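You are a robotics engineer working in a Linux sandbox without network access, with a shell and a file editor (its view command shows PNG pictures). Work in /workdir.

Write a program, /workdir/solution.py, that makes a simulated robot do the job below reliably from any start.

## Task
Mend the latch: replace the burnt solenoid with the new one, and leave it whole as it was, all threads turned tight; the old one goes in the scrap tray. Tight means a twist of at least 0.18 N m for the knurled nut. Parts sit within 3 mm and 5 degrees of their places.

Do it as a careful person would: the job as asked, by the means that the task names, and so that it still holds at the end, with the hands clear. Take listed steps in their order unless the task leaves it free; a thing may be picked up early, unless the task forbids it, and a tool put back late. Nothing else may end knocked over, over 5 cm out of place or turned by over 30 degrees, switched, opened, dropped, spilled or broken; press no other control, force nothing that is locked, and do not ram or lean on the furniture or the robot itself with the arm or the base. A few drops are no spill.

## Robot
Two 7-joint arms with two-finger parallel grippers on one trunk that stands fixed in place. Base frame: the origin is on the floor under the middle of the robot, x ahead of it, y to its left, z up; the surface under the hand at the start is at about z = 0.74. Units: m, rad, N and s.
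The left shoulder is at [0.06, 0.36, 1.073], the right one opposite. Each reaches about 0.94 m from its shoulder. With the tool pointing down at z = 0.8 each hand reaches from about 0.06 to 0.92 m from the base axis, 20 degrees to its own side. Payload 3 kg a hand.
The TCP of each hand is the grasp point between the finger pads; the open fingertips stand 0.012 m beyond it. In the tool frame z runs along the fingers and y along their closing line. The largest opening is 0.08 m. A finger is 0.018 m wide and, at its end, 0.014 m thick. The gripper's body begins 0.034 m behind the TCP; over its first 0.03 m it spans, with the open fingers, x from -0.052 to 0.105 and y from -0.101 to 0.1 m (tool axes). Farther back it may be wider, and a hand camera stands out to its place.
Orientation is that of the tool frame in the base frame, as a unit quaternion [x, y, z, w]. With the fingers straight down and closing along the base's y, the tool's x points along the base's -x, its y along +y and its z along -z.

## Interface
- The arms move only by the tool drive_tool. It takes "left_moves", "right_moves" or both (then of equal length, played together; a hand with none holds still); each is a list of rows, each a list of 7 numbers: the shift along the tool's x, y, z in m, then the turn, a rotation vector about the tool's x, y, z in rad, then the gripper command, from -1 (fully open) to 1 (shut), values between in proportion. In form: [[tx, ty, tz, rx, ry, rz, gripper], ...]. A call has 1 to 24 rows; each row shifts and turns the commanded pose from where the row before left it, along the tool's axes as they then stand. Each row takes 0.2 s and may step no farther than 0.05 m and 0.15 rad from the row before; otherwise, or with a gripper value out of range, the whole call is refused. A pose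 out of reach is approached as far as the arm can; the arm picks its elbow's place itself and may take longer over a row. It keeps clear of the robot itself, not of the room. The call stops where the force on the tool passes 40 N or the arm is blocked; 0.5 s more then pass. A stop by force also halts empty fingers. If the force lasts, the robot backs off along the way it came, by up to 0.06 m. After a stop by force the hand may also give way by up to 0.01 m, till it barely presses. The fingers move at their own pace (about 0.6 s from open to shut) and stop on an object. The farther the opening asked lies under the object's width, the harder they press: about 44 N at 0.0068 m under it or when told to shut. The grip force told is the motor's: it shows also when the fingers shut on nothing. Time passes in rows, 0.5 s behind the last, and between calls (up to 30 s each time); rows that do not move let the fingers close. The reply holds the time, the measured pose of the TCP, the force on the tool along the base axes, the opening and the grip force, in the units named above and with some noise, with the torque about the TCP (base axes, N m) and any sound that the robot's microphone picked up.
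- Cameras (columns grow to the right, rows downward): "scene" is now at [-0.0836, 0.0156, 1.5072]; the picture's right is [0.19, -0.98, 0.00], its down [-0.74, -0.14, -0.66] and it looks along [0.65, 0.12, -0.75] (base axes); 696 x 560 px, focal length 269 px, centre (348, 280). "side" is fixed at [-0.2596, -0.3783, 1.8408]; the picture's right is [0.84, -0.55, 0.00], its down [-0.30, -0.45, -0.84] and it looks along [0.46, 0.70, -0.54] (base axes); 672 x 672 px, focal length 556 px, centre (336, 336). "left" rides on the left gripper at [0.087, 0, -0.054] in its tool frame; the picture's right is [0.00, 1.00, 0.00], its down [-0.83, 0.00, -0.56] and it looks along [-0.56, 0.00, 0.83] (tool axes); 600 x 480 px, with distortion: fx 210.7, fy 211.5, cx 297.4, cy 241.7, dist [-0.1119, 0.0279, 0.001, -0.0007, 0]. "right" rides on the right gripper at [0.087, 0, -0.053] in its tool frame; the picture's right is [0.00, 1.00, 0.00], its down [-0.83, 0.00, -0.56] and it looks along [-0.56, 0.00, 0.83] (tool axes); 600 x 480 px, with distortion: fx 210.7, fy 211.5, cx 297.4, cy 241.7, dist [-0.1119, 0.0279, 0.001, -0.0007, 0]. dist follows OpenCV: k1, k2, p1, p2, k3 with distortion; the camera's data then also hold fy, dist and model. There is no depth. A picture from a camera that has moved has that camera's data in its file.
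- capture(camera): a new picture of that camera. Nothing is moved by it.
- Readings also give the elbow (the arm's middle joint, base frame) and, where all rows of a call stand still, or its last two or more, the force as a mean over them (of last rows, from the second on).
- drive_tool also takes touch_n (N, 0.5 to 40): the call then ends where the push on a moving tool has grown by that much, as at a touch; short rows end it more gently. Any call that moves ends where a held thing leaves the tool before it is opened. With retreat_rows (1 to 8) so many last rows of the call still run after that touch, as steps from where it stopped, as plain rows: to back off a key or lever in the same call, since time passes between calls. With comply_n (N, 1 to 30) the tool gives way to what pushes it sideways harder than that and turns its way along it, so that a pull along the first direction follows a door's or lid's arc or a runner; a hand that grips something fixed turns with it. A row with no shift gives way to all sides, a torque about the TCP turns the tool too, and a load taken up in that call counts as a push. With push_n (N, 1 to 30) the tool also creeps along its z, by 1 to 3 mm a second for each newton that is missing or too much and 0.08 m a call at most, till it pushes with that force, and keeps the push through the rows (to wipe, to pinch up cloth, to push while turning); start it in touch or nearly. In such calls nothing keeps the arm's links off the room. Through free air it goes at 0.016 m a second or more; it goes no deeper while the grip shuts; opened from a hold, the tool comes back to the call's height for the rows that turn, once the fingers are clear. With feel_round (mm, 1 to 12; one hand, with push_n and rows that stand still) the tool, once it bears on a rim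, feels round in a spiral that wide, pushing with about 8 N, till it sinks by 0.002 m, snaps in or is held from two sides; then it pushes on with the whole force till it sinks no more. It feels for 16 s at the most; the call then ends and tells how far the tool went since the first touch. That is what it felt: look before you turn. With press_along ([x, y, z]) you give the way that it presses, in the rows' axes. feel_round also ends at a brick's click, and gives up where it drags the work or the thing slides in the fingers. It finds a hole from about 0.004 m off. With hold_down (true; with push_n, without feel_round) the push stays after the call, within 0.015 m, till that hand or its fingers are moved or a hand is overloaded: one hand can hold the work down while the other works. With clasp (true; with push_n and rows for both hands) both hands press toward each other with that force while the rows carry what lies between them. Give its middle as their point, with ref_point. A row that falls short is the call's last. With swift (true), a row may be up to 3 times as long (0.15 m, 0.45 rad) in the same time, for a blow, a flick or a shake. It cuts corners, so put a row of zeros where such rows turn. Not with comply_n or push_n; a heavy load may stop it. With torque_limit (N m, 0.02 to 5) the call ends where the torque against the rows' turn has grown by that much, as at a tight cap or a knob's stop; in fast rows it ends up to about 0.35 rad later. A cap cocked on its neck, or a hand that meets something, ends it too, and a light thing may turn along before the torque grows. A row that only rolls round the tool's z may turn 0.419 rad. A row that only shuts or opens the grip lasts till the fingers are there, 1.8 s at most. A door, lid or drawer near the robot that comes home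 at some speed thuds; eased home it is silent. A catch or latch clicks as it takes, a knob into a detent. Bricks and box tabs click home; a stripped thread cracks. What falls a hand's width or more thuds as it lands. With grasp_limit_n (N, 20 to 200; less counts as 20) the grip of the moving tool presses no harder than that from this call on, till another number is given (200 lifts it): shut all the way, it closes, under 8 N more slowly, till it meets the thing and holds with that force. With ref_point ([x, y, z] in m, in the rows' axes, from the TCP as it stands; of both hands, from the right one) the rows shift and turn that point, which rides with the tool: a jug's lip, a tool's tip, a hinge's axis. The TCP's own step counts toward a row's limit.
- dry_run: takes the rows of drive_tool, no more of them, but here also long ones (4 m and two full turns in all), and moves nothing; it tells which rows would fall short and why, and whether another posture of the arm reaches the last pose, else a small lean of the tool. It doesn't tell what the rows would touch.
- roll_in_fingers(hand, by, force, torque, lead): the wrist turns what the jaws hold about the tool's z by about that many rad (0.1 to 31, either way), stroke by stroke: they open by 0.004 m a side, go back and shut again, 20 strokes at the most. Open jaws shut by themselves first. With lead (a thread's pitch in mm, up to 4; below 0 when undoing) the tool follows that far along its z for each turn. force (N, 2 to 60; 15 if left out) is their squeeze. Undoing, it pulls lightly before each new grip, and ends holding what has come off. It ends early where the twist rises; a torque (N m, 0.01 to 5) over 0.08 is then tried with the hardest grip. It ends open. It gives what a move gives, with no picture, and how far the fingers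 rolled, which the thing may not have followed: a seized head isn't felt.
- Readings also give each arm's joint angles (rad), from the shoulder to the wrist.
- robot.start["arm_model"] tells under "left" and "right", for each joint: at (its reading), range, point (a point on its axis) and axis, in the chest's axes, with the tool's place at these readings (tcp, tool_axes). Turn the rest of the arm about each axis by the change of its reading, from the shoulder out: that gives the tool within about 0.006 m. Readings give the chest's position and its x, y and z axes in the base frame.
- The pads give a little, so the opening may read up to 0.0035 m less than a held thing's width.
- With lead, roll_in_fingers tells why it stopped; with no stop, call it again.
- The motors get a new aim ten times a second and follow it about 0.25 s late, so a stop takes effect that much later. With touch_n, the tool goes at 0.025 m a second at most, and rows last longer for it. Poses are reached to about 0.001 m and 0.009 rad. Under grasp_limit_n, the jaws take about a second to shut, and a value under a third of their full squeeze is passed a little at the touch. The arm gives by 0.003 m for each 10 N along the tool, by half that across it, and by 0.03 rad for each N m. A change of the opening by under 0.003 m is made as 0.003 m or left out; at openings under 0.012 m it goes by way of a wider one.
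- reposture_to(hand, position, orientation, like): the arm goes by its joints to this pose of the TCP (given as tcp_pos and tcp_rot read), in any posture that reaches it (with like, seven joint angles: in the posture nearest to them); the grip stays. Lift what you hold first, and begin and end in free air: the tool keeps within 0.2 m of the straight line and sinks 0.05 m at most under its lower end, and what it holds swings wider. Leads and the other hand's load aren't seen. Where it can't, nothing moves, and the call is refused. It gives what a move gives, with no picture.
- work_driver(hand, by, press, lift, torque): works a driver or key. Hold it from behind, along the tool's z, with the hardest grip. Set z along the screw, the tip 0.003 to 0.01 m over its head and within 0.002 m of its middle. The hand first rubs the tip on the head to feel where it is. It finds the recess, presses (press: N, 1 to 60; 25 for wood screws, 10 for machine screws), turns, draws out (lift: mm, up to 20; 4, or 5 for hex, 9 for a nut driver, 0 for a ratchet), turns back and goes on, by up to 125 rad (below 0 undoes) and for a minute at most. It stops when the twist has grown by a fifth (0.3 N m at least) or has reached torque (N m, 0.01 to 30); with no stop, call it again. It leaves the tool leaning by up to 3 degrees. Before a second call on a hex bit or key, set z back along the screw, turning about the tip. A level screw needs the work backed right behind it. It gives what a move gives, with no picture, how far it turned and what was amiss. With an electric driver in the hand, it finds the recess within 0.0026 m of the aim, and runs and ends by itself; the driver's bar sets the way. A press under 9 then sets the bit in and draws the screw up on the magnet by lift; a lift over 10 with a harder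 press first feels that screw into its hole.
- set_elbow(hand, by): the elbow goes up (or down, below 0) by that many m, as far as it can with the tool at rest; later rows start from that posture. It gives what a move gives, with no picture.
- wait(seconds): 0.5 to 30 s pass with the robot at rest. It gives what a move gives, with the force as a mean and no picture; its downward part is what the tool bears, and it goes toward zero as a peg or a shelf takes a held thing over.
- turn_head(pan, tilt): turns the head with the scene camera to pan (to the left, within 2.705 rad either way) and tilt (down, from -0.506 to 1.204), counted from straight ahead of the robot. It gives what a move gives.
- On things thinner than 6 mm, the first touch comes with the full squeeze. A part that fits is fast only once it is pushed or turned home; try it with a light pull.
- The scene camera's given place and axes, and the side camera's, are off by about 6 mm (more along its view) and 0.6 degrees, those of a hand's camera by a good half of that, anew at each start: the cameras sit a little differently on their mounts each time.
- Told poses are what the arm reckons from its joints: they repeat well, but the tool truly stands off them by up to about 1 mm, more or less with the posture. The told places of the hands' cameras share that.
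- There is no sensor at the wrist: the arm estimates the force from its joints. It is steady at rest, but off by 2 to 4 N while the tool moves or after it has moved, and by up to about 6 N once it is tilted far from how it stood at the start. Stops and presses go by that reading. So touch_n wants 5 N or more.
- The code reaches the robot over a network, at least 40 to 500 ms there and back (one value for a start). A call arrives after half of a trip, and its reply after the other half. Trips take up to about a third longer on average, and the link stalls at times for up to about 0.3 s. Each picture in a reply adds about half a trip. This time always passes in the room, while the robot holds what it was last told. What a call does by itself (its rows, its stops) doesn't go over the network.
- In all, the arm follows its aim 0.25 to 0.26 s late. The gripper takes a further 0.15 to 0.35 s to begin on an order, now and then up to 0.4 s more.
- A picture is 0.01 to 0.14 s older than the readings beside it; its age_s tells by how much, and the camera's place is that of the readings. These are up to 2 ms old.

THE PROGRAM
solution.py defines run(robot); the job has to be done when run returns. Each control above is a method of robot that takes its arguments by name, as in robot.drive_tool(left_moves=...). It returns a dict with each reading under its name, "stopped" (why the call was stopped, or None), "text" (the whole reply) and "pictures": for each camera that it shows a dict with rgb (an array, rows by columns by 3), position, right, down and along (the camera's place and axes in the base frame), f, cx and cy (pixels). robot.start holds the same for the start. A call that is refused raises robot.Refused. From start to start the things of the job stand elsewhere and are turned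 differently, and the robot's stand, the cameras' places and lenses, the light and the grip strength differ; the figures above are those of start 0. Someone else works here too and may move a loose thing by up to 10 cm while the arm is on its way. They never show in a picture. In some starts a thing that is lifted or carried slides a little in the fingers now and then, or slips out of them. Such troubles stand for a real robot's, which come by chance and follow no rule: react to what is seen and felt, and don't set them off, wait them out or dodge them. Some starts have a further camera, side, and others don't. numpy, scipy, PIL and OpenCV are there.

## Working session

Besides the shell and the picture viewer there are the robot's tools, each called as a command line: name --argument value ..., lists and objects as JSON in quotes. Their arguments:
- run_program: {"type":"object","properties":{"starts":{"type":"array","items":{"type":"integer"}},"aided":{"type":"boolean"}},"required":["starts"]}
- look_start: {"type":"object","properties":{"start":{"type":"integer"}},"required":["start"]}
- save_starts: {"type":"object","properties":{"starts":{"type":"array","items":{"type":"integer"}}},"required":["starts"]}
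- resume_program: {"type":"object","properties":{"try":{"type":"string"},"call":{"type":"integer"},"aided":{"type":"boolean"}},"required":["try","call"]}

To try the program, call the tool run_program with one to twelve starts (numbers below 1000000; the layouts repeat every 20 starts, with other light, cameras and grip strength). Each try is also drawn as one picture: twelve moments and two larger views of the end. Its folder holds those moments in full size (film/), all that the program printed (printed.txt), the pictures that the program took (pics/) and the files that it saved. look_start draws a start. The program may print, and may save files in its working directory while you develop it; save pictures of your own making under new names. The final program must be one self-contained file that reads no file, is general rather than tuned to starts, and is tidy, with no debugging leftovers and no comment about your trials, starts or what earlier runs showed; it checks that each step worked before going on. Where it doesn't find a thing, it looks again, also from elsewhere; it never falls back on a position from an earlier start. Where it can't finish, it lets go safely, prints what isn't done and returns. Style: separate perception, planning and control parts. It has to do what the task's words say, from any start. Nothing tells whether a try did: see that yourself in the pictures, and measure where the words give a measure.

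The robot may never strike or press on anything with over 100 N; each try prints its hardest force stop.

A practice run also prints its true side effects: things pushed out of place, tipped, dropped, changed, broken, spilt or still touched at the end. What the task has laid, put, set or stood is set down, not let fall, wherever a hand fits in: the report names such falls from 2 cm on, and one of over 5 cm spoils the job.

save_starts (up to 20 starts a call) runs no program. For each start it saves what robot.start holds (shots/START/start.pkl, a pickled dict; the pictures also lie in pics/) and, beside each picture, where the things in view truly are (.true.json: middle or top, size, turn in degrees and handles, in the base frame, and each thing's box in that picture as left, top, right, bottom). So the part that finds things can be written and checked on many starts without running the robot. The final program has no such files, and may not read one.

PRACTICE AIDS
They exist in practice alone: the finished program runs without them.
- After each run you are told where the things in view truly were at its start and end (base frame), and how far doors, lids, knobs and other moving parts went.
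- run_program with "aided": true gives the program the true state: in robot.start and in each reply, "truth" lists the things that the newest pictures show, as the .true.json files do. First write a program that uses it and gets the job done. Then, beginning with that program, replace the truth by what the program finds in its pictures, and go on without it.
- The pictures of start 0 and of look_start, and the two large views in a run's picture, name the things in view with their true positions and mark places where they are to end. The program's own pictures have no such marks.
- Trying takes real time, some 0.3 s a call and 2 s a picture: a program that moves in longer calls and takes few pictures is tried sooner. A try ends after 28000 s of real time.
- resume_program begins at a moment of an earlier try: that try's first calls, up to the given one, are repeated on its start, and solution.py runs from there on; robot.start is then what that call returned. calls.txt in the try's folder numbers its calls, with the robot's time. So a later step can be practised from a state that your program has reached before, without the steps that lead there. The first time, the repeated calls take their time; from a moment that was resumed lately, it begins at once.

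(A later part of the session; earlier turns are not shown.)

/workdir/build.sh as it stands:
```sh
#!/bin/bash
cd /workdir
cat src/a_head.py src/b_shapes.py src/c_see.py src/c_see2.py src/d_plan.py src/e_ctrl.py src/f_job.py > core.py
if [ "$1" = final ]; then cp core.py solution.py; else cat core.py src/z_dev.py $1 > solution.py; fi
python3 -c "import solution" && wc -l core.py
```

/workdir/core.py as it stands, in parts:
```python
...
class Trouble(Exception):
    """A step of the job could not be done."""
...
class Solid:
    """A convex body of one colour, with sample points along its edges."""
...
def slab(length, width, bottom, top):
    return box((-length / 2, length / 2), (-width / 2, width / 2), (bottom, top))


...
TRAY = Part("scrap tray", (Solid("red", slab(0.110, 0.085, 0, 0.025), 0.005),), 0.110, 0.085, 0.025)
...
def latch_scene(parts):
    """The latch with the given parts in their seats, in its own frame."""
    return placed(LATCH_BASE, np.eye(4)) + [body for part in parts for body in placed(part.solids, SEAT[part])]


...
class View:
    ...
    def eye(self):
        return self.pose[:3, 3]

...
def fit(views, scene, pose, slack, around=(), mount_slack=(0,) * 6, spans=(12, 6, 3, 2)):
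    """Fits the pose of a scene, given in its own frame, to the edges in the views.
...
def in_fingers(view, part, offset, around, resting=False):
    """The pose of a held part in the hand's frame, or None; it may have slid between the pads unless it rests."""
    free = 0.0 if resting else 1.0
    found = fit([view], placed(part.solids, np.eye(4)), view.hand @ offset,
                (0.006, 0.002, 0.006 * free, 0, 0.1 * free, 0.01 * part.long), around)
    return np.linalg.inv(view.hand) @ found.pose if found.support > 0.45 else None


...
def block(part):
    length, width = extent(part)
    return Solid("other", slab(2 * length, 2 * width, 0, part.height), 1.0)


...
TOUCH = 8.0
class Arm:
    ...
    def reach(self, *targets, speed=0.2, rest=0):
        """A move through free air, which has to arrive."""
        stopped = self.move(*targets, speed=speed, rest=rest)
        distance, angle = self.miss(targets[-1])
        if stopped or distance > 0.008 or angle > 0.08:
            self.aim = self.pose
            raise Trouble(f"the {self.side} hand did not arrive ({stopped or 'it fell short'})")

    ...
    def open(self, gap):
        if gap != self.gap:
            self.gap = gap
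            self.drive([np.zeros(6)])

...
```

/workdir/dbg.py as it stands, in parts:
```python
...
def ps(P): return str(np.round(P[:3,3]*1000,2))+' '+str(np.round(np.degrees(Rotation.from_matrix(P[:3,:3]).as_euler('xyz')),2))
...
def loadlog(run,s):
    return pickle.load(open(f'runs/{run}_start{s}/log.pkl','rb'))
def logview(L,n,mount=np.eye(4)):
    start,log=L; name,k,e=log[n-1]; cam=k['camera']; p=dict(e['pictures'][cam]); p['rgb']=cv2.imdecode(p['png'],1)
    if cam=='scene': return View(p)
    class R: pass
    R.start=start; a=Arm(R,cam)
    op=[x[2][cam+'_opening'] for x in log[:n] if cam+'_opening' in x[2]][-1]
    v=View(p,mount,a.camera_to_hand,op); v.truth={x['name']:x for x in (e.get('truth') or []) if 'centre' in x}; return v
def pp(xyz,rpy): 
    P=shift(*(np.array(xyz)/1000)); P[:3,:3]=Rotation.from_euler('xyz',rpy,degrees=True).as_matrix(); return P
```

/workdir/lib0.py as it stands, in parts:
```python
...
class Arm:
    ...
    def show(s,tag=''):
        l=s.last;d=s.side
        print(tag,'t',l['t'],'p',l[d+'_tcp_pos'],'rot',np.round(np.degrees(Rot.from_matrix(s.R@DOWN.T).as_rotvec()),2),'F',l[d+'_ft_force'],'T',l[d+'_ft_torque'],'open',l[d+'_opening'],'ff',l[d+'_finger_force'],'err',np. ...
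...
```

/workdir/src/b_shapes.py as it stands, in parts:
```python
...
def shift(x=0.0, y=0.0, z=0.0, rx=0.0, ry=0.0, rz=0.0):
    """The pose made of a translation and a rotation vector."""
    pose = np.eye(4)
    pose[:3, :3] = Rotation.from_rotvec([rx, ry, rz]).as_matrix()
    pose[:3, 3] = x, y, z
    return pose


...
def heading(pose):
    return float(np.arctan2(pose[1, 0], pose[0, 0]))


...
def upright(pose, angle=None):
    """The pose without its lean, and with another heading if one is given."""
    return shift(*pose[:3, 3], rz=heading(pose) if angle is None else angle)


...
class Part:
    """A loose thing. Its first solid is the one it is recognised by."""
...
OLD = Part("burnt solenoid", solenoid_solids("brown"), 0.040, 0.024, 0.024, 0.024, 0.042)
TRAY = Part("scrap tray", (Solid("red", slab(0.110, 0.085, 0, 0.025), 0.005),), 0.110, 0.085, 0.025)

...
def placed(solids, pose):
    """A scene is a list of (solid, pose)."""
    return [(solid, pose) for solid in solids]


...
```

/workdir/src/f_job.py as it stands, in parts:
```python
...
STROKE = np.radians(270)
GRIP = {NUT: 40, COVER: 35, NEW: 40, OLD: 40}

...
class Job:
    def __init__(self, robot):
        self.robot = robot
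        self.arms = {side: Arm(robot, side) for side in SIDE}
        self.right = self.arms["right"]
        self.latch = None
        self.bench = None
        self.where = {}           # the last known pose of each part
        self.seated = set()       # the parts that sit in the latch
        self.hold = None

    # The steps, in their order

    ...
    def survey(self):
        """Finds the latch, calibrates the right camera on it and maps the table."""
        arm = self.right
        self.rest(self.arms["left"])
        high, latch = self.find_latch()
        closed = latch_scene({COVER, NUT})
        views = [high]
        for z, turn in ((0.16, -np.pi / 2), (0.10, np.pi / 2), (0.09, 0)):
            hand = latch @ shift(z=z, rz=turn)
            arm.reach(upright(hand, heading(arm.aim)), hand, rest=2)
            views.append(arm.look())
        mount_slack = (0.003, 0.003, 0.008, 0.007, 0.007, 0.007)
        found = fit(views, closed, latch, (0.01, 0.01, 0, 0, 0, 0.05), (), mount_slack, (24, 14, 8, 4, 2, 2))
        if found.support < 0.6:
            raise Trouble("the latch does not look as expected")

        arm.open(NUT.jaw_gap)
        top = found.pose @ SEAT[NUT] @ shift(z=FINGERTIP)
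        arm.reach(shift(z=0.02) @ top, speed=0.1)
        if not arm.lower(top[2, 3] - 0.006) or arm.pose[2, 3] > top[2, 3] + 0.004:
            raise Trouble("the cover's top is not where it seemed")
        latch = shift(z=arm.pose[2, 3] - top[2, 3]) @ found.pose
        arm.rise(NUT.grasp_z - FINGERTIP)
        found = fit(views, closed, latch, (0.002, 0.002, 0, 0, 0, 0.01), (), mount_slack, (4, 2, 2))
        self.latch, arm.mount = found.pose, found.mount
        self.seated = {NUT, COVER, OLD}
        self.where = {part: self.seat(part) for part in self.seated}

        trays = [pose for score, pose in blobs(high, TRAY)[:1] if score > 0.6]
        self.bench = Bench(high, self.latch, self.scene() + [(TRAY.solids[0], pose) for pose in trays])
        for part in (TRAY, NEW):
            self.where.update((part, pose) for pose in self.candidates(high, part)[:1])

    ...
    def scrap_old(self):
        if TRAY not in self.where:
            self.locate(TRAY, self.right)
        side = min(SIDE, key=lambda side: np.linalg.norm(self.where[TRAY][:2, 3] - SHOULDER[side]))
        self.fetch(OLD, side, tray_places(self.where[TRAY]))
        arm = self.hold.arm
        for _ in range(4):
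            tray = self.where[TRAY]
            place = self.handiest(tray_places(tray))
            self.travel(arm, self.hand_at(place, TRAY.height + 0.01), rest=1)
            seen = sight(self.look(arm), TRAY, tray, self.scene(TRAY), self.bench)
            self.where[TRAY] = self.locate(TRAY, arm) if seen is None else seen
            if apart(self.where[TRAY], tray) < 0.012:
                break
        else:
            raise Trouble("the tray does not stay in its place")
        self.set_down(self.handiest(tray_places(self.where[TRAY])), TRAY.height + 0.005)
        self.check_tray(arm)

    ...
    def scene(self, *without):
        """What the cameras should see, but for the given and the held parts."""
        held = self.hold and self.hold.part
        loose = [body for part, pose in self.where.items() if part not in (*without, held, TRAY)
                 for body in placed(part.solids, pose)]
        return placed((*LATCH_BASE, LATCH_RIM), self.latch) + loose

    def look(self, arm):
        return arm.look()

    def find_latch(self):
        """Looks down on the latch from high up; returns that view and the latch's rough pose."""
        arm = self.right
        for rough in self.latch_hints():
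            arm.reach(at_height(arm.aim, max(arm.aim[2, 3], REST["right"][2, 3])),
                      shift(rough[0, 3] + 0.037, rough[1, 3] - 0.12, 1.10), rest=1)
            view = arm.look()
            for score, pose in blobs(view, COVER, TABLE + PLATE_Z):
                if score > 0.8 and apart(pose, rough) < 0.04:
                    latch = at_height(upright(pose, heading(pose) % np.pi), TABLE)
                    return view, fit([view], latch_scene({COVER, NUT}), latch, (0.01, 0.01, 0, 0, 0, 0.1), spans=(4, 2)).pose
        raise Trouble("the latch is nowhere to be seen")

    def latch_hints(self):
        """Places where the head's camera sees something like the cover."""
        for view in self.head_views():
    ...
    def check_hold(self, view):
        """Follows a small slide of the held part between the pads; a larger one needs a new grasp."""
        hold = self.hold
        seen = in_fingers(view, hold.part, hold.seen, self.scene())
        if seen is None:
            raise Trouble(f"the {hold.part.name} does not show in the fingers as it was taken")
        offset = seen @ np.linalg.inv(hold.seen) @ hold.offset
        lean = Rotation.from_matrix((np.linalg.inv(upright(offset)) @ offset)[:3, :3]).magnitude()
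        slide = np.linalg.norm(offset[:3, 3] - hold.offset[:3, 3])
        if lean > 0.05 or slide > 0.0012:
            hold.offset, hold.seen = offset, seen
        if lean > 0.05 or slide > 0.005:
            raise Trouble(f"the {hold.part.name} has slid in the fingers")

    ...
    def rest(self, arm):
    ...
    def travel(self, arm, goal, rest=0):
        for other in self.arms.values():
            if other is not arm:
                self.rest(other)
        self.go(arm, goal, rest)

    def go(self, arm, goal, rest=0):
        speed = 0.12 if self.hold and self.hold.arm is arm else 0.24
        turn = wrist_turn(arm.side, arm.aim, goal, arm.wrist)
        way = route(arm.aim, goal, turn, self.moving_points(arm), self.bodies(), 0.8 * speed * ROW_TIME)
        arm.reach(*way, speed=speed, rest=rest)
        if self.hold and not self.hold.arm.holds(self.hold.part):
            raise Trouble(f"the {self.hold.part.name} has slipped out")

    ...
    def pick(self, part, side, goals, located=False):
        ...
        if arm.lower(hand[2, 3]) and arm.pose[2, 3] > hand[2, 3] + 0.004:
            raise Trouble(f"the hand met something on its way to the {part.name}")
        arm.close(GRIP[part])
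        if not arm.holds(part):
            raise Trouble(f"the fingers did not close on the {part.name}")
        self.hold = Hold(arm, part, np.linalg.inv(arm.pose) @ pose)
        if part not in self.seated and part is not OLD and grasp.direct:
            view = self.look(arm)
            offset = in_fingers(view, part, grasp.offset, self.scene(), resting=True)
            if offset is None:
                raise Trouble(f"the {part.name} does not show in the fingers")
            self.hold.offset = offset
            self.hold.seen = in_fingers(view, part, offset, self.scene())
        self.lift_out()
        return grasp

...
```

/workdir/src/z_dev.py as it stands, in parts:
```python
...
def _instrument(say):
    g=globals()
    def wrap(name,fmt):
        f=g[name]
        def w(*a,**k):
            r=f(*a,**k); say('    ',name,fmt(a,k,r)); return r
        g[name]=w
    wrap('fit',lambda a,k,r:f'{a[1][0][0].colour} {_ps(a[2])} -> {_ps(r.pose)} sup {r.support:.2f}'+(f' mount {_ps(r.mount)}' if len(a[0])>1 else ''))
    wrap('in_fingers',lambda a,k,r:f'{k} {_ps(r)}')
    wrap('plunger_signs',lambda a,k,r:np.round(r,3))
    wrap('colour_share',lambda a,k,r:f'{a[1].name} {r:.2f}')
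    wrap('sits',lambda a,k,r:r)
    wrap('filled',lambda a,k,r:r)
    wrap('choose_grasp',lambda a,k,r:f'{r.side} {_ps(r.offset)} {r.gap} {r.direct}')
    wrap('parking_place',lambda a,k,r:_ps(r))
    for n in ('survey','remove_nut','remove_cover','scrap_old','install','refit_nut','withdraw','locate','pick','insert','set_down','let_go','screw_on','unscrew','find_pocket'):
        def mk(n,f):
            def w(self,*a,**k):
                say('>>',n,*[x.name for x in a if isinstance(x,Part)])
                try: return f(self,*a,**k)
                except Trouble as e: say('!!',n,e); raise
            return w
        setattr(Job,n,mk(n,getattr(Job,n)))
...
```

View /workdir/tmp/a.png

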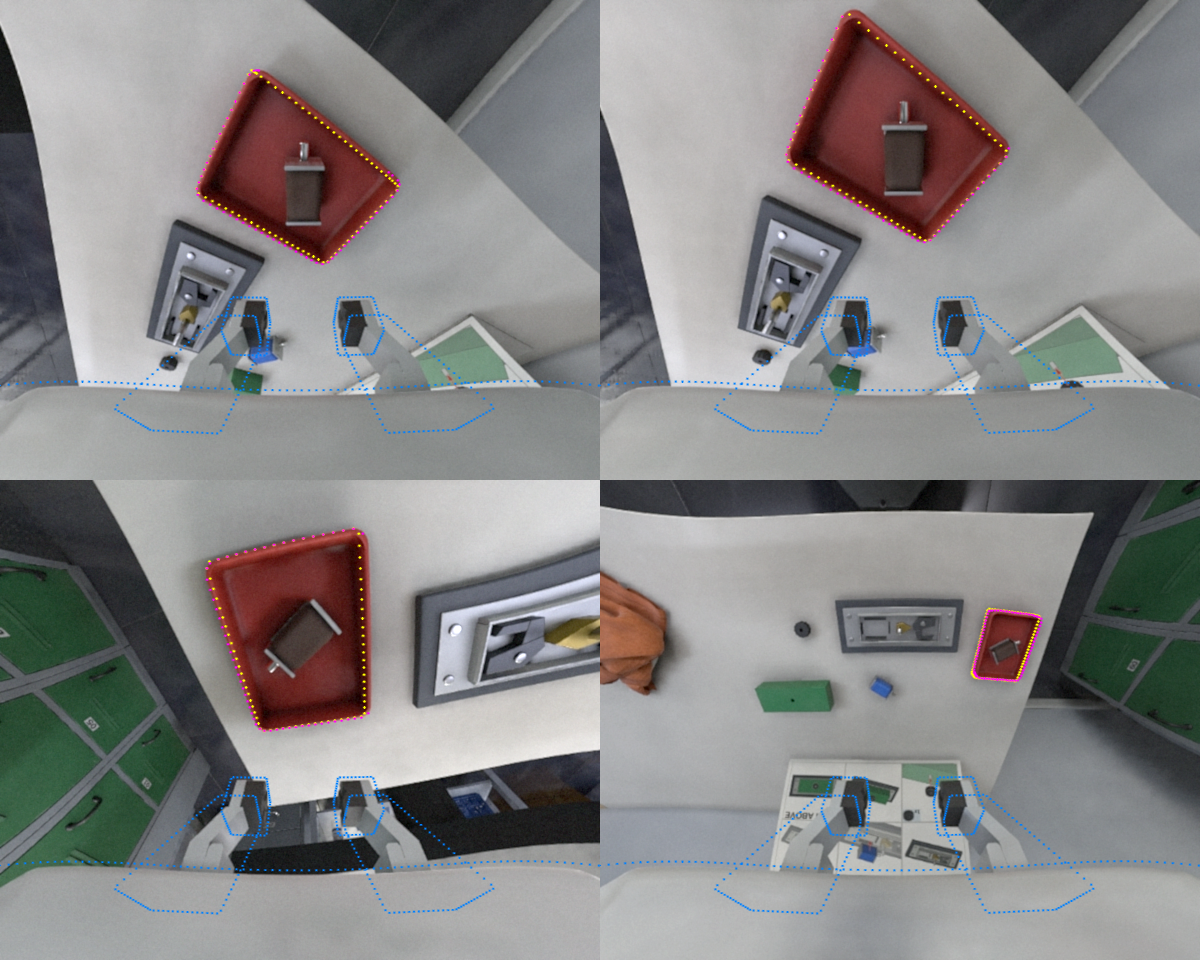

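```bash
cd /workdir && cat > t9.py <<'EOF'
from dbg import *
L=loadlog('014',0)
latch=pp([547.1,51.4,739.5],[0,0,90])
ns=[101,103,105,108,110,112,122]
vs=[logview(L,n) for n in ns]
f=fit(vs,latch_scene(set()),latch,(0,)*6,(),(0.003,0.003,0.008,0.007,0.007,0.007),(12,8,4,2,2))
T=pp([577,231,740],[0,0,-4])
best=[]
for dl in (0,0.001,0.002,0.003):
  for ins in (0,0.004,0.008,0.012):
    for h in (0.022,0.023,0.024,0.025):
        l,w=0.11+dl,0.085+dl
        S=Solid('red',slab(l,w,h-0.002,h)+slab(l-ins,w-ins,0,0),0.005)
        g=fit(vs,[(S,np.eye(4))],T,(0.003,0.003,0,0,0,0.03),(),spans=(4,2))
        best.append((round(g.support,3),dl,ins,h,ps(g.pose)))
for b in sorted(best,reverse=True)[:8]: print(b)
for n in ns:
    v=logview(L,n); f=fit([v],latch_scene(set()),latch,(0,)*6,(),(0.003,0.003,0.008,0.007,0.007,0.007),(16,8,4,2,2)); print(n,ps(f.mount),f.support)
EOF
python3 t9.py
```

```text
(np.float64(0.783), 0.002, 0.012, 0.022, '[576.98 231.14 740.  ] [ 0.    0.   -4.06]')
(np.float64(0.778), 0.002, 0.008, 0.022, '[576.99 231.23 740.  ] [ 0.    0.   -4.05]')
(np.float64(0.769), 0.001, 0.008, 0.023, '[576.98 231.53 740.  ] [ 0.    0.   -4.02]')
(np.float64(0.761), 0.001, 0.012, 0.023, '[576.97 231.49 740.  ] [ 0.    0.   -4.04]')
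(np.float64(0.736), 0.001, 0.004, 0.023, '[576.98 231.54 740.  ] [ 0.    0.   -4.01]')
(np.float64(0.731), 0.001, 0.008, 0.024, '[577.07 231.46 740.  ] [ 0.    0.   -4.02]')
(np.float64(0.731), 0.001, 0.008, 0.022, '[576.88 231.33 740.  ] [ 0.    0.   -4.12]')
(np.float64(0.725), 0.001, 0.012, 0.024, '[577.06 231.42 740.  ] [ 0.    0.   -4.03]')
101 [-0.13 -1.98 -9.93] [-0.09 -0.4  -0.07] 0.9575757575757575
103 [-0.1  -1.91 -9.25] [-0.08 -0.48 -0.12] 0.9635416666666666
105 [-1.67 -0.67 -2.21] [-0.23  0.03  0.29] 0.8450704225352113
108 [-1.24  1.85 -7.89] [-0.02 -0.24  0.08] 1.0
110 [ 0.09 -1.91 -9.46] [-0.13 -0.44 -0.11] 0.9615384615384616
112 [-1.43 -0.75 -1.99] [-0.31 -0.06  0.29] 0.8431372549019608
122 [-1.48  1.8  -8.17] [-0.02 -0.24  0.07] 1.0
```

```bash
cd /workdir && python3 - <<'EOF'
import re
def sub(path,a,b,cnt=1):
    s=open(path).read(); assert a in s,(path,a); open(path,'w').write(s.replace(a,b,cnt))
sub('src/b_shapes.py','''TRAY = Part("scrap tray", (Solid("red", slab(0.110, 0.085, 0, 0.025), 0.005),), 0.110, 0.085, 0.025)''',
'''TRAY = Part("scrap tray", (Solid("red", slab(0.104, 0.079, 0, 0) + slab(0.112, 0.087, 0.020, 0.022), 0.005),),
            0.112, 0.087, 0.025)''')
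sub('src/f_job.py','''        views = [high]
        for z, turn in ((0.16, -np.pi / 2), (0.10, np.pi / 2), (0.09, 0)):
            hand = latch @ shift(z=z, rz=turn)
            arm.reach(upright(hand, heading(arm.aim)), hand, rest=2)
            views.append(arm.look())
        mount_slack = (0.003, 0.003, 0.008, 0.007, 0.007, 0.007)
        found = fit(views, closed, latch, (0.01, 0.01, 0, 0, 0, 0.05), (), mount_slack, (24, 14, 8, 4, 2, 2))
''','''        views = [high]
        for z, turn in ((0.16, -np.pi / 2), (0.10, np.pi / 2), (0.09, 0)):
            hand = latch @ shift(z=z, rz=turn)
            arm.reach(upright(hand, heading(arm.aim)), hand, rest=2)
            views.append(arm.look())
        found = fit(views, closed, latch, (0.01, 0.01, 0, 0, 0, 0.05), (), MOUNT_SLACK, (24, 14, 8, 4, 2, 2))
''')
sub('src/f_job.py','(), mount_slack, (4, 2, 2))','(), MOUNT_SLACK, (4, 2, 2))')
sub('src/f_job.py','''GRIP = {''','''MOUNT_SLACK = (0.003, 0.003, 0.008, 0.007, 0.007, 0.007)
GRIP = {''')
sub('src/f_job.py','''        self.latch, arm.mount = found.pose, found.mount
''','''        self.latch, arm.mount = found.pose, found.mount
        self.calibrated.add(arm)
''')
sub('src/f_job.py','''        self.hold = None

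    # The steps''','''        self.calibrated = set()   # the arms whose camera's mount is known
        self.hold = None

    # The steps''')
sub('src/f_job.py','''    def look(self, arm):
        return arm.look()
''','''    def look(self, arm):
        view = arm.look()
        if self.hold and self.hold.arm is arm:
            view.hides += placed([Solid("hand", block(self.hold.part).corners, 1.0)], arm.pose @ self.hold.offset)
        return view

    def calibrate(self, arm):
        """Finds how an arm's camera sits on its mount, from two opposite views of the latch."""
        views = []
        for z, turn in ((0.16, np.pi / 2), (0.11, -np.pi / 2)):
            self.go(arm, self.latch @ shift(z=z, rz=turn), rest=2)
            views.append(arm.look())
        found = fit(views, latch_scene(self.seated - {OLD}), self.latch, (0,) * 6, (), MOUNT_SLACK, (16, 8, 4, 2, 2))
        if found.support < 0.5:
            raise Trouble(f"the {arm.side} camera does not show the latch as expected")
        arm.mount = found.mount
        self.calibrated.add(arm)
''')
sub('src/f_job.py','''                self.rest(other)
        self.go(arm, goal, rest)
''','''                self.rest(other)
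        if arm not in self.calibrated:
            self.calibrate(arm)
        self.go(arm, goal, rest)
''')
sub('src/z_dev.py',"'find_pocket'):","'find_pocket','calibrate'):")
EOF
./build.sh; cat > show.sh <<'EOF'
#!/bin/bash
# show.sh run start from_pattern [n]
awk -v p="$3" '$0~p{f=1} f' runs/$1_start$2/log.txt | sed -e 's/stopped in row \([0-9]*\) ([a-z]* hand): the force on the tool changed.*/TOUCH/' -e 's/, /,/g' | cut -c1-${W:-200} | head -${4:-200}
EOF
chmod +x show.sh
```

```text
1423 core.py
```

run_program --starts '[0]' --aided true

```text
start 0: the program ran to its end; ended at 300 s after 204 calls; force stops 0; side effects: none; picture: runs/015_start0/film.png
truly, at the start (base frame, m): solenoid middle [0.657, 0.021, 0.752], turned -125.0 degrees; latch cover middle [0.548, 0.051, 0.769], turned -90.0 degrees; knurled nut middle [0.548, 0.051, 0.793], turned -90.0 degrees; scrap tray top [0.577, 0.231, 0.744], turned -4.0 degrees; leaflet middle [0.946, -0.013, 0.873], turned -91.0 degrees; scrap tray middle [0.577, 0.231, 0.752], turned -4.0 degrees; orange t-shirt middle [0.547, -0.456, 0.763], its own corners (two of the hem, then the upper outer ends) [[0.458, -0.476, 0.742], [0.528, -0.535, 0.755], [0.602, -0.544, 0.751], [0.512, -0.355, 0.741]], the middle of its top edge [0.654, -0.489, 0.754], 24% lying open
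truly, at the end (base frame, m): solenoid middle [0.666, 0.018, 0.752], turned -90.0 degrees; latch cover middle [0.668, -0.149, 0.756], turned -90.0 degrees; knurled nut middle [0.548, -0.109, 0.748], turned 45.0 degrees; burnt solenoid middle [0.576, 0.238, 0.756], turned -60.0 degrees; scrap tray top [0.577, 0.23, 0.744], turned -4.0 degrees; scrap tray middle [0.577, 0.23, 0.752], turned -4.0 degrees; leaflet middle [0.946, -0.013, 0.873], turned -91.0 degrees
the new solenoid does not show in the fingers; trying again
the new solenoid does not show in the fingers; trying again
the new solenoid does not show in the fingers; trying again
the new solenoid does not show in the fingers; trying again
the new solenoid does not show in the fingers; trying again
the new solenoid does not show in the fingers; giving up
Stopped: the new solenoid does not show in the fingers. Not done: fit the new solenoid; put the cover back; turn the nut tight; take the hands away.
```

```bash
cd /workdir && ./show.sh 015 0 '>> scrap_old' 120
```

```text
>> scrap_old
>> pick burnt solenoid
>> locate burnt solenoid
     choose_grasp left [0.0,0.0,-28.0][0.0,0.0,180.0] 0.033 True
#86 t146.7 drive l 1  [0.3599,0.3994,1.0795] [0.0,0.0,0.1] F [0.6,1.6,1.0] Tz -0.05 o 0.0335 0.1  
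#87 t149.9 drive r 13  [0.3601,-0.4006,1.0795] [0.3,0.0,0.0] F [0.2,2.5,-2.2] Tz -0.13 o 0.0659 0.0  
>> calibrate
#88 t153.1 drive l 13  [0.4655,0.2018,0.9781] [-0.2,-0.1,-102.0] F [0.5,2.0,0.0] Tz -0.02 o 0.0335 0.0  
#89 t156.1 drive l 12  [0.5475,0.0512,0.9002] [-0.1,0.1,180.0] F [1.7,1.4,0.7] Tz -0.08 o 0.0335 0.1  
#90 capture left
#91 t159.5 drive l 13  [0.548,0.0511,0.8715] [-0.2,-0.1,-78.2] F [1.1,1.4,0.5] Tz 0.04 o 0.0335 0.1  
#92 t162.4 drive l 12  [0.547,0.051,0.8498] [0.0,-0.1,0.0] F [1.1,1.8,0.0] Tz 0.07 o 0.0335 0.0  
#93 capture left
     fit dark [547.2,51.5,739.6][0.0,0.0,89.9] -> [547.2,51.5,739.6][0.0,0.0,89.9] sup 1.00 mount [-0.8,-2.0,-9.5][-0.6,-0.5,0.2]
#94 t165.8 drive l 13  [0.5479,0.0127,0.8127] [0.1,-0.1,-90.0] F [0.9,1.0,0.5] Tz 0.06 o 0.0335 0.2  
#95 t166.8 drive l 2  [0.547,0.0136,0.8128] [0.1,-0.1,-89.9] F [1.8,0.5,0.9] Tz 0.08 o 0.0335 0.0  
#96 t167.7 drive l 2  [0.547,0.0137,0.8127] [0.1,-0.1,-90.4] F [1.6,1.1,1.2] Tz 0.05 o 0.0335 0.0  
#97 t169.7 drive l 7 {'touch_n': 8.0} [0.5467,0.0137,0.7802] [0.1,-0.1,-90.4] F [1.5,0.1,1.5] Tz 0.05 o 0.0335 0.1  
#98 t170.9 drive l 1 {'grasp_limit_n': 40} [0.5472,0.0138,0.7806] [0.2,-0.1,-90.3] F [2.9,0.1,2.3] Tz 0.01 o 0.0234 44.2  
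      TRUTH {'burnt s': ([0.547,0.019,0.765],-90.0,2)}
#99 t172.2 drive l 4  [0.5465,0.0135,0.7959] [0.2,0.0,-90.3] F [1.8,0.6,-1.6] Tz -0.21 o 0.0232 44.2  
      TRUTH {'burnt s': ([0.546,0.019,0.781],-90.0,2)}
#100 t176.2 drive l 17  [0.5774,0.2314,0.8072] [-0.1,0.2,-63.1] F [1.4,0.5,1.3] Tz 0.03 o 0.0232 44.4  
      TRUTH {'burnt s': ([0.575,0.236,0.79],-63.0,1)}
#101 capture left
     fit red [577.0,230.9,740.0][0.0,0.0,172.5] -> [577.8,232.9,740.0][0.0,0.0,175.5] sup 0.70
     colour_share scrap tray 1.00
     fit red [576.3,233.2,740.0][0.0,0.0,172.5] -> [577.8,232.9,740.0][0.0,0.0,175.5] sup 0.70
>> set_down
#102 t177.2 drive l 1  [0.578,0.2332,0.8021] [-0.1,0.4,-59.9] F [0.0,0.0,0.8] Tz 0.04 o 0.0232 44.0  
      TRUTH {'burnt s': ([0.575,0.238,0.785],-60.0,1)}
#103 t179.4 drive l 9 {'touch_n': 8.0} [0.5786,0.2335,0.773] [-0.1,0.2,-59.9] F [1.4,1.4,1.4] Tz 0.04 o 0.0232 44.3  TOUCH
      TRUTH {'burnt s': ([0.576,0.238,0.756],-60.0,1),'scrap t': ([0.577,0.23,0.752],-4.0,0)}
#104 t180.4 drive l 1  [0.5779,0.2337,0.7727] [-0.1,0.2,-59.9] F [1.5,1.4,0.8] Tz -0.02 o 0.0383 0.0  
      TRUTH {'burnt s': ([0.576,0.238,0.756],-60.0,0)}
#105 t181.4 drive l 2  [0.5774,0.2336,0.7996] [-0.1,0.2,-59.9] F [0.4,0.5,-0.8] Tz -0.12 o 0.0383 0.0  
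#106 t182.5 drive l 3  [0.5978,0.1987,0.833] [-0.1,0.2,-59.9] F [0.3,1.6,-0.7] Tz 0.02 o 0.0383 0.1  
#107 capture left
     fit red [577.8,232.9,740.0][0.0,0.0,175.5] -> [577.1,230.5,740.0][0.0,0.0,175.8] sup 0.92
     colour_share scrap tray 0.97
     fit red [577.7,230.5,740.0][0.0,0.0,172.5] -> [577.1,230.5,740.0][0.0,0.0,175.8] sup 0.92
     filled True
>> install new solenoid
>> locate new solenoid
#108 t185.8 drive l 9  [0.362,0.3996,1.0801] [0.3,0.3,-0.2] F [-0.3,0.6,0.7] Tz 0.07 o 0.0383 0.0  
#109 t189.8 drive r 16  [0.6873,0.0718,0.8287] [0.1,-0.1,60.1] F [1.0,-0.1,0.7] Tz -0.03 o 0.0659 0.0  
#110 capture right
     fit blue [655.4,18.7,740.0][0.0,0.0,60.0] -> [653.5,17.9,740.0][0.0,0.0,55.0] sup 0.79
     colour_share new solenoid 1.00
     fit blue [653.5,17.7,740.0][0.0,0.0,52.5] -> [653.5,17.9,740.0][0.0,0.0,55.0] sup 0.81
     plunger_signs [0.012 0.096]
>> pick new solenoid
     choose_grasp right [0.0,0.0,-24.0][0.0,0.0,0.0] 0.042 True
#111 t191.4 drive r 1  [0.6871,0.0719,0.8282] [0.1,-0.1,60.1] F [0.4,0.6,0.4] Tz -0.1 o 0.0419 0.0  
#112 t192.6 drive r 3  [0.6536,0.017,0.7954] [-0.3,0.0,55.2] F [-1.6,1.5,0.1] Tz -0.04 o 0.0419 0.1  
#113 capture right
     fit blue [653.5,17.9,740.0][0.0,0.0,55.0] -> [653.5,17.9,740.0][0.0,0.0,54.6] sup 1.00
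     colour_share new solenoid 1.00
     fit blue [658.3,24.1,740.0][0.0,0.0,52.5] -> [653.5,17.9,740.0][0.0,0.0,54.6] sup 1.00
     plunger_signs [0.008   nan]
#114 t193.7 drive r 2  [0.6539,0.0183,0.7958] [0.3,-0.0,54.3] F [0.0,1.1,-0.6] Tz 0.1 o 0.0419 0.0  
#115 t194.7 drive r 2  [0.6542,0.0174,0.7961] [0.3,-0.0,54.9] F [-0.3,2.2,0.9] Tz 0.06 o 0.0419 0.0  
#116 t196.7 drive r 7 {'touch_n': 8.0} [0.6539,0.0175,0.7644] [0.3,-0.0,54.9] F [-1.0,4.9,0.9] Tz 0.07 o 0.0419 0.0  
#117 t198.2 drive r 1 {'grasp_limit_n': 40} [0.6539,0.0175,0.7645] [0.3,-0.0,54.9] F [-1.2,4.5,1.6] Tz 0.04 o 0.0232 44.1  
      TRUTH {'solenoi': ([0.657,0.022,0.752],-125.0,0)}
#118 capture right
     fit blue [654.4,18.1,740.8][0.4,0.1,54.8] -> [654.4,18.1,740.8][0.4,0.1,54.8] sup 0.00
     in_fingers {'resting': True} None
!! pick the new solenoid does not show in the fingers
!! install the new solenoid does not show in the fingers
>> let_go
     parking_place [667.1,13.5,740.0][0.0,0.0,89.9]
>> set_down
#119 t201.7 drive r 8  [0.6673,0.0129,0.785] [-0.1,-0.1,90.2] F [1.9,2.2,-1.3] Tz 0.03 o 0.0232 43.8  
      TRUTH {'solenoi': ([0.668,0.018,0.772],-90.0,1)}
#120 t203.5 drive r 7 {'touch_n': 8.0} [0.6666,0.0135,0.7645] [0.1,0.1,90.2] F [2.6,1.0,0.4] Tz 0.01 o 0.0232 44.0  TOUCH
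      TRUTH {'solenoi': ([0.667,0.018,0.752],-90.0,0)}
#121 t204.6 drive r 1  [0.6666,0.0135,0.7644] [0.2,-0.0,90.2] F [2.7,0.9,0.4] Tz 0.0 o 0.0383 0.0  
#122 t205.6 drive r 2  [0.667,0.0131,0.7912] [0.2,-0.0,90.2] F [-1.9,2.1,-2.9] Tz -0.01 o 0.0383 0.0  
#123 t206.6 drive r 1  [0.6674,0.0129,0.7915] [0.2,-0.0,90.2] F [-1.6,1.9,-2.5] Tz 0.0 o 0.0502 0.1  
#124 t208.1 drive r 5  [0.6674,0.0125,0.8402] [0.2,-0.0,90.2] F [0.3,2.0,0.2] Tz 0.13 o 0.0502 0.0  
>> install new solenoid
>> locate new solenoid
#125 t209.5 drive r 3  [0.667,0.0754,0.8288] [0.2,-0.0,90.2] F [0.3,2.8,0.5] Tz 0.13 o 0.0502 0.1  
#126 capture right
     fit blue [667.1,13.5,740.0][0.0,0.0,89.9] -> [666.1,13.4,740.0][0.0,0.0,89.3] sup 0.99
     colour_share new solenoid 1.00
     fit blue [666.3,13.6,740.0][0.0,0.0,90.0] -> [666.1,13.4,740.0][0.0,0.0,89.3] sup 0.99
     plunger_signs [0.012 0.116]
>> pick new solenoid
     choose_grasp right [0.0,0.0,-24.0][0.0,0.0,0.0] 0.042 True
#127 t210.7 drive r 1  [0.667,0.0753,0.8288] [0.2,-0.0,90.2] F [0.4,2.7,0.6] Tz 0.14 o 0.0423 0.0  
#128 t211.9 drive r 3  [0.6663,0.013,0.7962] [0.1,-0.1,89.6] F [0.4,1.8,0.4] Tz 0.1 o 0.0423 0.1  
#129 capture right
     fit blue [666.1,13.4,740.0][0.0,0.0,89.3] -> [666.2,13.7,740.0][0.0,0.0,90.2] sup 1.00
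     colour_share new solenoid 1.00
     fit blue [666.4,21.9,740.0][0.0,0.0,90.0] -> [666.2,13.7,740.0][0.0,0.0,90.2] sup 1.00
     plunger_signs [0.015   nan]
#130 t213.1 drive r 2  [0.6661,0.0134,0.7957] [0.2,-0.0,90.2] F [-2.5,0.1,-0.2] Tz 0.14 o 0.0423 0.1  
#131 t214.0 drive r 2  [0.6657,0.0143,0.7957] [0.2,-0.0,90.2] F [-0.4,-0.1,-1.0] Tz 0.23 o 0.0423 0.0  
#132 t216.0 drive r 7 {'touch_n': 8.0} [0.6658,0.0144,0.7635] [0.2,-0.0,90.2] F [1.1,2.8,-0.4] Tz -0.03 o 0.0423 0.0  
#133 t217.6 drive r 1 {'grasp_limit_n': 40} [0.6658,0.0142,0.7634] [0.2,-0.0,90.2] F [0.7,2.7,-0.3] Tz -0.03 o 0.0232 43.7  
      TRUTH {'solenoi': ([0.666,0.018,0.752],-90.0,0)}
#134 capture right
     fit blue [666.4,15.1,739.6][0.2,0.0,90.1] -> [666.4,15.1,739.6][0.2,0.0,90.1] sup 0.00
     in_fingers {'resting': True} None
!! pick the new solenoid does not show in the fingers
!! install the new solenoid does not show in the fingers
>> let_go
     parking_place [667.1,13.5,740.0][0.0,0.0,89.9]
>> set_down
#135 t220.1 drive r 1  [0.6661,0.0142,0.7834] [-0.3,-0.2,89.7] F [0.4,1.8,-0.9] Tz -0.02 o 0.0232 44.3  
      TRUTH {'solenoi': ([0.667,0.018,0.772],-90.0,0)}
#136 t221.9 drive r 7 {'touch_n': 8.0} [0.6663,0.0148,0.7635] [-0.3,-0.2,89.7] F [0.1,1.0,0.3] Tz 0.15 o 0.0232 44.0  TOUCH
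      TRUTH {'solenoi': ([0.667,0.019,0.752],-90.0,0)}
#137 t223.0 drive r 1  [0.6663,0.0148,0.7634] [-0.3,-0.2,89.7] F [0.4,0.0,1.1] Tz 0.2 o 0.0383 0.0  
#138 t224.0 drive r 2  [0.6661,0.0147,0.7901] [-0.3,-0.2,89.7] F [0.6,2.4,-0.7] Tz 0.1 o 0.0383 0.0  
#139 t225.2 drive r 1  [0.6663,0.0147,0.7903] [0.2,0.0,89.6] F [-1.6,1.6,-1.4] Tz 0.07 o 0.0502 0.1  
#140 t226.7 drive r 5  [0.6662,0.0152,0.8395] [0.2,0.0,89.7] F [0.5,1.2,-0.5] Tz 0.22 o 0.0502 0.0  
>> install new solenoid
```

```bash
cd /workdir && cat > ed.py <<'EOF'
def sub(path,a,b,cnt=1):
    path='src/'+path; s=open(path).read(); assert a in s,(path,a); open(path,'w').write(s.replace(a,b) if cnt==0 else s.replace(a,b,cnt))
EOF
python3 - <<'EOF'
from ed import sub
sub('f_job.py','''    def look(self, arm):
        view = arm.look()
        if self.hold and self.hold.arm is arm:
            view.hides += placed([Solid("hand", block(self.hold.part).corners, 1.0)], arm.pose @ self.hold.offset)
        return view

''','')
sub('f_job.py','self.look(arm)','arm.look()',0)
sub('f_job.py','''        """What the cameras should see, but for the given and the held parts."""
        held = self.hold and self.hold.part
        loose = [body for part, pose in self.where.items() if part not in (*without, held, TRAY)
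                 for body in placed(part.solids, pose)]
''','''        """What the cameras should see, but for the given parts."""
        poses = dict(self.where)
        if self.hold:
            poses[self.hold.part] = self.hold.arm.pose @ self.hold.offset
        loose = [body for part, pose in poses.items() if part not in (*without, TRAY)
                 for body in placed(part.solids, pose)]
''')
sub('f_job.py','in_fingers(view, hold.part, hold.seen, self.scene())','in_fingers(view, hold.part, hold.seen, self.scene(hold.part))')
sub('f_job.py','grasp.offset, self.scene(), resting','grasp.offset, self.scene(part), resting')
sub('f_job.py','in_fingers(view, part, offset, self.scene())','in_fingers(view, part, offset, self.scene(part))')
EOF
./build.sh
```

```text
1419 core.py
```

run_program --starts '[2]' --aided true

```text
start 2: the program ran to its end; ended at 346 s after 208 calls; force stops 0; side effects: none; picture: runs/016_start2/film.png
truly, at the start (base frame, m): solenoid middle [0.468, -0.105, 0.752], turned 164.0 degrees; latch cover middle [0.398, 0.051, 0.769], turned -90.0 degrees; knurled nut middle [0.398, 0.051, 0.793], turned -90.0 degrees; scrap tray top [0.377, 0.203, 0.744], turned 14.0 degrees; leaflet middle [0.678, -0.055, 0.873], turned -71.0 degrees; scrap tray middle [0.377, 0.203, 0.752], turned 14.0 degrees; orange t-shirt middle [0.397, -0.456, 0.763], its own corners (two of the hem, then the upper outer ends) [[0.308, -0.476, 0.742], [0.378, -0.535, 0.755], [0.452, -0.544, 0.751], [0.362, -0.355, 0.741]], the middle of its top edge [0.504, -0.489, 0.754], 24% lying open
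truly, at the end (base frame, m): solenoid middle [0.469, -0.105, 0.752], turned 164.0 degrees; latch cover middle [0.43, -0.047, 0.763], turned -167.0 degrees; knurled nut middle [0.4, -0.171, 0.748], turned 135.0 degrees; burnt solenoid middle [0.398, 0.019, 0.765], turned -90.0 degrees; scrap tray top [0.377, 0.203, 0.744], turned 14.0 degrees; leaflet middle [0.678, -0.055, 0.873], turned -71.0 degrees; scrap tray middle [0.377, 0.203, 0.752], turned 14.0 degrees; orange t-shirt middle [0.397, -0.456, 0.763], its own corners (two of the hem, then the upper outer ends) [[0.308, -0.476, 0.742], [0.378, -0.535, 0.755], [0.452, -0.544, 0.751], [0.362, -0.355, 0.741]], the middle of its top edge [0.504, -0.489, 0.754], 24% lying open
the right hand did not arrive (stopped in row 8 (right hand): the held thing left the tool; the commanded pose is now the measured one); trying again
the cover does not stay in its place; trying again
the cover does not stay in its place; trying again
the cover does not stay in its place; trying again
the cover does not stay in its place; trying again
the cover does not stay in its place; giving up
Stopped: the cover does not stay in its place. Not done: take the cover off; put the burnt solenoid in the scrap tray; fit the new solenoid; put the cover back; turn the nut tight; take the hands away.
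```

```bash
cd /workdir; ./show.sh 016 2 '>> install' 260
```

```text
(no output)
```

```bash
cd /workdir && W=260 ./show.sh 016 2 '>> set_down' 100; ls runs/016_start2 runs/016_start2/film | head -40
```

```text
>> set_down
#63 t133.3 drive r 20  [0.3996,-0.1693,0.7747] [-0.1,-0.1,90.0] F [-1.4,-0.7,2.8] Tz 0.03 o 0.0243 42.0  
      TRUTH {'knurled': ([0.399,-0.171,0.767],135.0,3)}
#64 t135.4 drive r 7 {'touch_n': 8.0} [0.3993,-0.1697,0.756] [-0.0,-0.2,90.2] F [0.5,-0.8,2.9] Tz -0.02 o 0.0241 42.2  TOUCH
      TRUTH {'knurled': ([0.399,-0.171,0.748],135.0,2)}
#65 t136.9 drive r 1  [0.3993,-0.1696,0.756] [-0.0,-0.2,90.2] F [0.6,-0.3,2.3] Tz -0.02 o 0.0402 0.1  
      TRUTH {'knurled': ([0.4,-0.171,0.748],135.0,0)}
#66 t138.2 drive r 2  [0.3992,-0.1696,0.7843] [-0.0,-0.2,90.2] F [1.4,1.1,-0.9] Tz 0.15 o 0.0402 0.0  
>> remove_cover
>> pick cover
>> locate cover
     choose_grasp right [0.0,0.0,-24.0][0.0,0.0,0.0] 0.08 True
#67 t139.7 drive r 1  [0.3991,-0.1697,0.7843] [-0.0,-0.2,90.2] F [1.1,1.3,-0.7] Tz 0.14 o 0.08 0.2  
#68 t142.2 drive r 8  [0.3988,0.0506,0.8169] [0.0,0.0,90.2] F [0.8,-0.8,0.8] Tz -0.07 o 0.08 0.1  
#69 t143.5 drive r 2  [0.3988,0.0505,0.8169] [0.0,-0.2,89.6] F [0.8,-1.8,1.3] Tz -0.06 o 0.08 0.0  
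#70 t144.8 drive r 2  [0.3992,0.0506,0.8183] [0.0,-0.2,89.6] F [0.0,-0.1,1.3] Tz -0.07 o 0.08 0.0  
#71 t147.5 drive r 9 {'touch_n': 8.0} [0.3991,0.0512,0.7784] [0.0,0.0,89.6] F [0.9,-1.3,1.0] Tz 0.03 o 0.08 0.0  
#72 t149.6 drive r 1 {'grasp_limit_n': 35} [0.3984,0.0512,0.7784] [0.0,0.0,89.7] F [-1.0,0.6,1.7] Tz -0.05 o 0.0517 33.6  
#73 t152.4 drive r 10  [0.3996,0.0507,0.8233] [-0.1,-0.1,89.6] F [0.7,-0.7,-0.6] Tz -0.08 o 0.0517 33.3  
      TRUTH {'latch c': ([0.4,0.051,0.814],-90.0,0)}
     parking_place [479.1,-249.2,740.0][0.0,0.0,89.8]
>> set_down
#74 t155.6 drive r 20  [0.4264,-0.0513,0.8193] [0.2,0.1,89.8] F [2.0,2.0,1.5] Tz 0.14 o 0.0285 0.1  stopped in row 8 (right hand): the held thing left the tool; the commanded pose is now the measured one
      TRUTH {'solenoi': ([0.469,-0.105,0.752],164.0,0),'latch c': ([0.423,-0.034,0.777],-159.0,32)}
!! set_down the right hand did not arrive (stopped in row 8 (right hand): the held thing left the tool; the commanded pose is now the measured one)
!! remove_cover the right hand did not arrive (stopped in row 8 (right hand): the held thing left the tool; the commanded pose is now the measured one)
>> let_go
#75 t157.1 drive r 1  [0.4266,-0.0514,0.819] [0.2,0.1,89.8] F [1.1,2.4,1.2] Tz 0.15 o 0.0409 0.1  
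#76 t158.4 drive r 2  [0.4268,-0.0518,0.8401] [0.1,-0.1,89.9] F [0.7,-1.1,-0.6] Tz 0.0 o 0.0409 0.0  
>> remove_cover
>> locate cover
#77 t159.8 drive r 2  [0.4271,-0.0316,0.8368] [0.1,0.1,90.0] F [0.4,0.1,2.7] Tz 0.15 o 0.0409 0.0  
#78 capture right
      TRUTH {'burnt s': ([0.398,0.019,0.765],-90.0,0)}
     fit green [427.0,-51.7,740.0][0.0,0.0,90.0] -> [406.9,-60.1,740.0][0.0,0.0,109.4] sup 0.07
     fit green [419.3,-18.3,740.0][0.0,0.0,15.0] -> [413.7,-25.6,740.0][0.0,0.0,20.9] sup 0.36
#79 t164.9 drive r 18  [0.4129,-0.066,0.8373] [0.1,0.2,-134.8] F [-0.7,-2.0,1.6] Tz 0.01 o 0.0409 0.1  
#80 capture right
     fit green [427.0,-51.7,740.0][0.0,0.0,90.0] -> [424.9,-56.7,740.0][0.0,0.0,86.4] sup 0.03
     fit green [418.6,-35.6,740.0][0.0,0.0,22.5] -> [405.1,-35.4,740.0][0.0,0.0,21.1] sup 0.32
#81 t169.6 drive r 15  [0.4212,-0.0056,0.947] [0.0,0.2,108.6] F [-0.2,1.3,0.6] Tz 0.1 o 0.0409 0.1  
#82 t173.5 drive r 15  [0.4288,0.051,1.0483] [-0.1,-0.1,0.1] F [-0.4,0.9,2.5] Tz -0.06 o 0.0409 0.0  
#83 capture right
#84 t176.5 drive r 7  [0.4452,-0.0301,0.8358] [-0.2,-0.1,22.5] F [0.7,-0.1,1.0] Tz 0.16 o 0.0409 0.1  
#85 capture right
     fit green [427.5,-38.3,740.0][0.0,0.0,22.5] -> [425.1,-40.0,740.0][0.0,0.0,21.0] sup 0.49
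     fit green [429.0,-31.1,740.0][0.0,0.0,22.5] -> [422.7,-34.5,740.0][0.0,0.0,27.2] sup 0.11
     fit green [483.0,390.9,740.0][0.0,0.0,60.0] -> [468.7,373.6,740.0][0.0,0.0,52.3] sup 0.24
#86 t182.9 drive r 24  [0.4093,-0.0453,0.8361] [0.0,0.2,-157.6] F [2.8,-0.7,1.4] Tz 0.04 o 0.0409 0.0  
#87 capture right
     fit green [427.5,-38.3,740.0][0.0,0.0,22.5] -> [425.8,-39.5,740.0][0.0,0.0,20.9] sup 0.56
     colour_share cover 0.98
     fit green [417.5,-36.4,740.0][0.0,0.0,22.5] -> [421.4,-28.3,740.0][0.0,0.0,21.0] sup 0.55
>> pick cover
>> locate cover
#88 t184.9 drive r 2  [0.4076,-0.0463,0.8358] [0.0,0.2,-158.9] F [1.1,3.2,1.8] Tz -0.01 o 0.0409 0.0  
#89 capture right
     fit green [425.8,-39.5,740.0][0.0,0.0,20.9] -> [426.1,-39.5,740.0][0.0,0.0,20.8] sup 0.50
     fit green [417.6,-36.5,740.0][0.0,0.0,22.5] -> [421.8,-28.2,740.0][0.0,0.0,21.0] sup 0.49
#90 t191.4 drive r 24  [0.4439,-0.0323,0.8356] [-0.1,-0.1,20.7] F [0.6,1.3,1.5] Tz -0.1 o 0.0409 0.0  
#91 capture right
     fit green [425.8,-39.5,740.0][0.0,0.0,20.9] -> [425.4,-39.9,740.0][0.0,0.0,21.0] sup 0.50
     fit green [429.3,-31.1,740.0][0.0,0.0,22.5] -> [425.4,-39.9,740.0][0.0,0.0,21.0] sup 0.50
     fit green [483.6,380.0,740.0][0.0,0.0,60.0] -> [491.9,381.9,740.0][0.0,0.0,70.1] sup 0.56
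     colour_share cover 0.92
#92 t195.1 drive r 10  [0.3592,-0.3995,1.0785] [0.5,-0.2,0.2] F [1.5,0.2,-0.2] Tz 0.05 o 0.0409 0.0  
>> calibrate
#93 t199.4 drive l 13  [0.3827,0.2031,0.9774] [-0.2,-0.0,-101.6] F [0.9,-2.3,-2.3] Tz 0.02 o 0.08 0.0  
#94 t202.6 drive l 12  [0.4,0.0513,0.8992] [-0.2,-0.2,-179.8] F [1.2,-0.1,-1.4] Tz -0.01 o 0.08 0.0  
#95 capture left
#96 t206.8 drive l 13  [0.4004,0.0516,0.8707] [-0.1,0.3,-78.2] F [2.7,-1.3,-0.8] Tz 0.13 o 0.08 0.1  
#97 t210.1 drive l 12  [0.4004,0.0515,0.8486] [-0.1,0.1,0.1] F [-0.9,-1.1,-0.2] Tz 0.12 o 0.08 0.1  
#98 capture left
     fit dark [399.1,50.8,740.3][0.0,0.0,89.8] -> [399.1,50.8,740.3][0.0,0.0,89.8] sup 0.67 mount [-0.7,2.6,0.3][-0.0,0.3,0.2]
#99 t214.0 drive l 11  [0.4986,0.402,0.8369] [-0.1,-0.2,70.3] F [0.2,-0.8,-0.6] Tz 0.15 o 0.08 0.0  
#100 capture left
     fit green [491.9,381.9,740.0][0.0,0.0,70.1] -> [496.0,400.0,740.0][0.0,0.0,89.4] sup 0.16
#101 t217.6 drive l 9  [0.3599,0.4,1.0796] [0.1,-0.1,0.3] F [1.2,-1.5,-2.3] Tz -0.11 o 0.08 0.0  
#102 t221.3 drive r 13  [0.4292,0.0519,1.0486] [0.1,-0.0,0.1] F [-0.5,0.3,0.9] Tz 0.01 o 0.0409 0.1  
#103 capture right
#104 t224.3 drive r 7  [0.4462,-0.0303,0.8359] [-0.2,0.2,22.7] F [1.9,1.7,1.4] Tz 0.13 o 0.0409 0.2  
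#105 capture right
     fit green [427.2,-38.5,740.0][0.0,0.0,22.5] -> [425.0,-39.8,740.0][0.0,0.0,21.0] sup 0.46
     fit green [429.1,-30.9,740.0][0.0,0.0,22.5] -> [439.3,-27.3,740.0][0.0,0.0,28.3] sup 0.08
     fit green [483.3,389.7,740.0][0.0,0.0,60.0] -> [471.6,372.7,740.0][0.0,0.0,63.2] sup 0.23
#106 t230.7 drive r 24  [0.4094,-0.0456,0.8359] [-0.1,0.2,-157.6] F [1.8,1.6,1.0] Tz 0.07 o 0.0409 0.0  
#107 capture right
     fit green [427.2,-38.5,740.0][0.0,0.0,22.5] -> [425.4,-39.4,740.0][0.0,0.0,20.8] sup 0.53
     colour_share cover 0.98
     fit green [416.9,-36.3,740.0][0.0,0.0,22.5] -> [422.1,-33.8,740.0][0.0,0.0,27.1] sup 0.13
     choose_grasp right [0.0,0.0,-28.0][0.0,0.0,0.0] 0.061 True
#108 t233.0 drive r 1  [0.4095,-0.0456,0.8359] [0.1,0.3,-157.2] F [2.1,0.6,1.3] Tz 0.08 o 0.0609 0.1  
#109 t238.7 drive r 24  [0.4263,-0.0385,0.8058] [0.1,-0.0,20.9] F [0.1,0.6,2.6] Tz 0.08 o 0.0609 0.0  
      TRUTH {'latch c': ([0.43,-0.047,0.763],-167.0,18)}
#110 capture right
     fit green [425.4,-39.4,740.0][0.0,0.0,20.8] -> [432.6,-48.5,740.0][0.0,0.0,12.2] sup 0.47
     fit green [434.6,-47.3,740.0][0.0,0.0,15.0] -> [432.6,-48.5,740.0][0.0,0.0,12.1] sup 0.49
>> locate cover
#111 t240.7 drive r 2  [0.4456,-0.0316,0.8347] [0.1,-0.0,21.0] F [1.3,0.7,-0.4] Tz 0.06 o 0.0609 0.0  
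#112 capture right
runs/016_start2:
calls.txt
film
film.png
log.pkl
log.txt
pics
printed.txt
solution.py

runs/016_start2/film:
00_0s.png
01_16s.png
02_39s.png
03_58s.png
04_84s.png
05_105s.png
06_133s.png
07_165s.png
08_207s.png
09_247s.png
10_305s.png
11_346s.png
```

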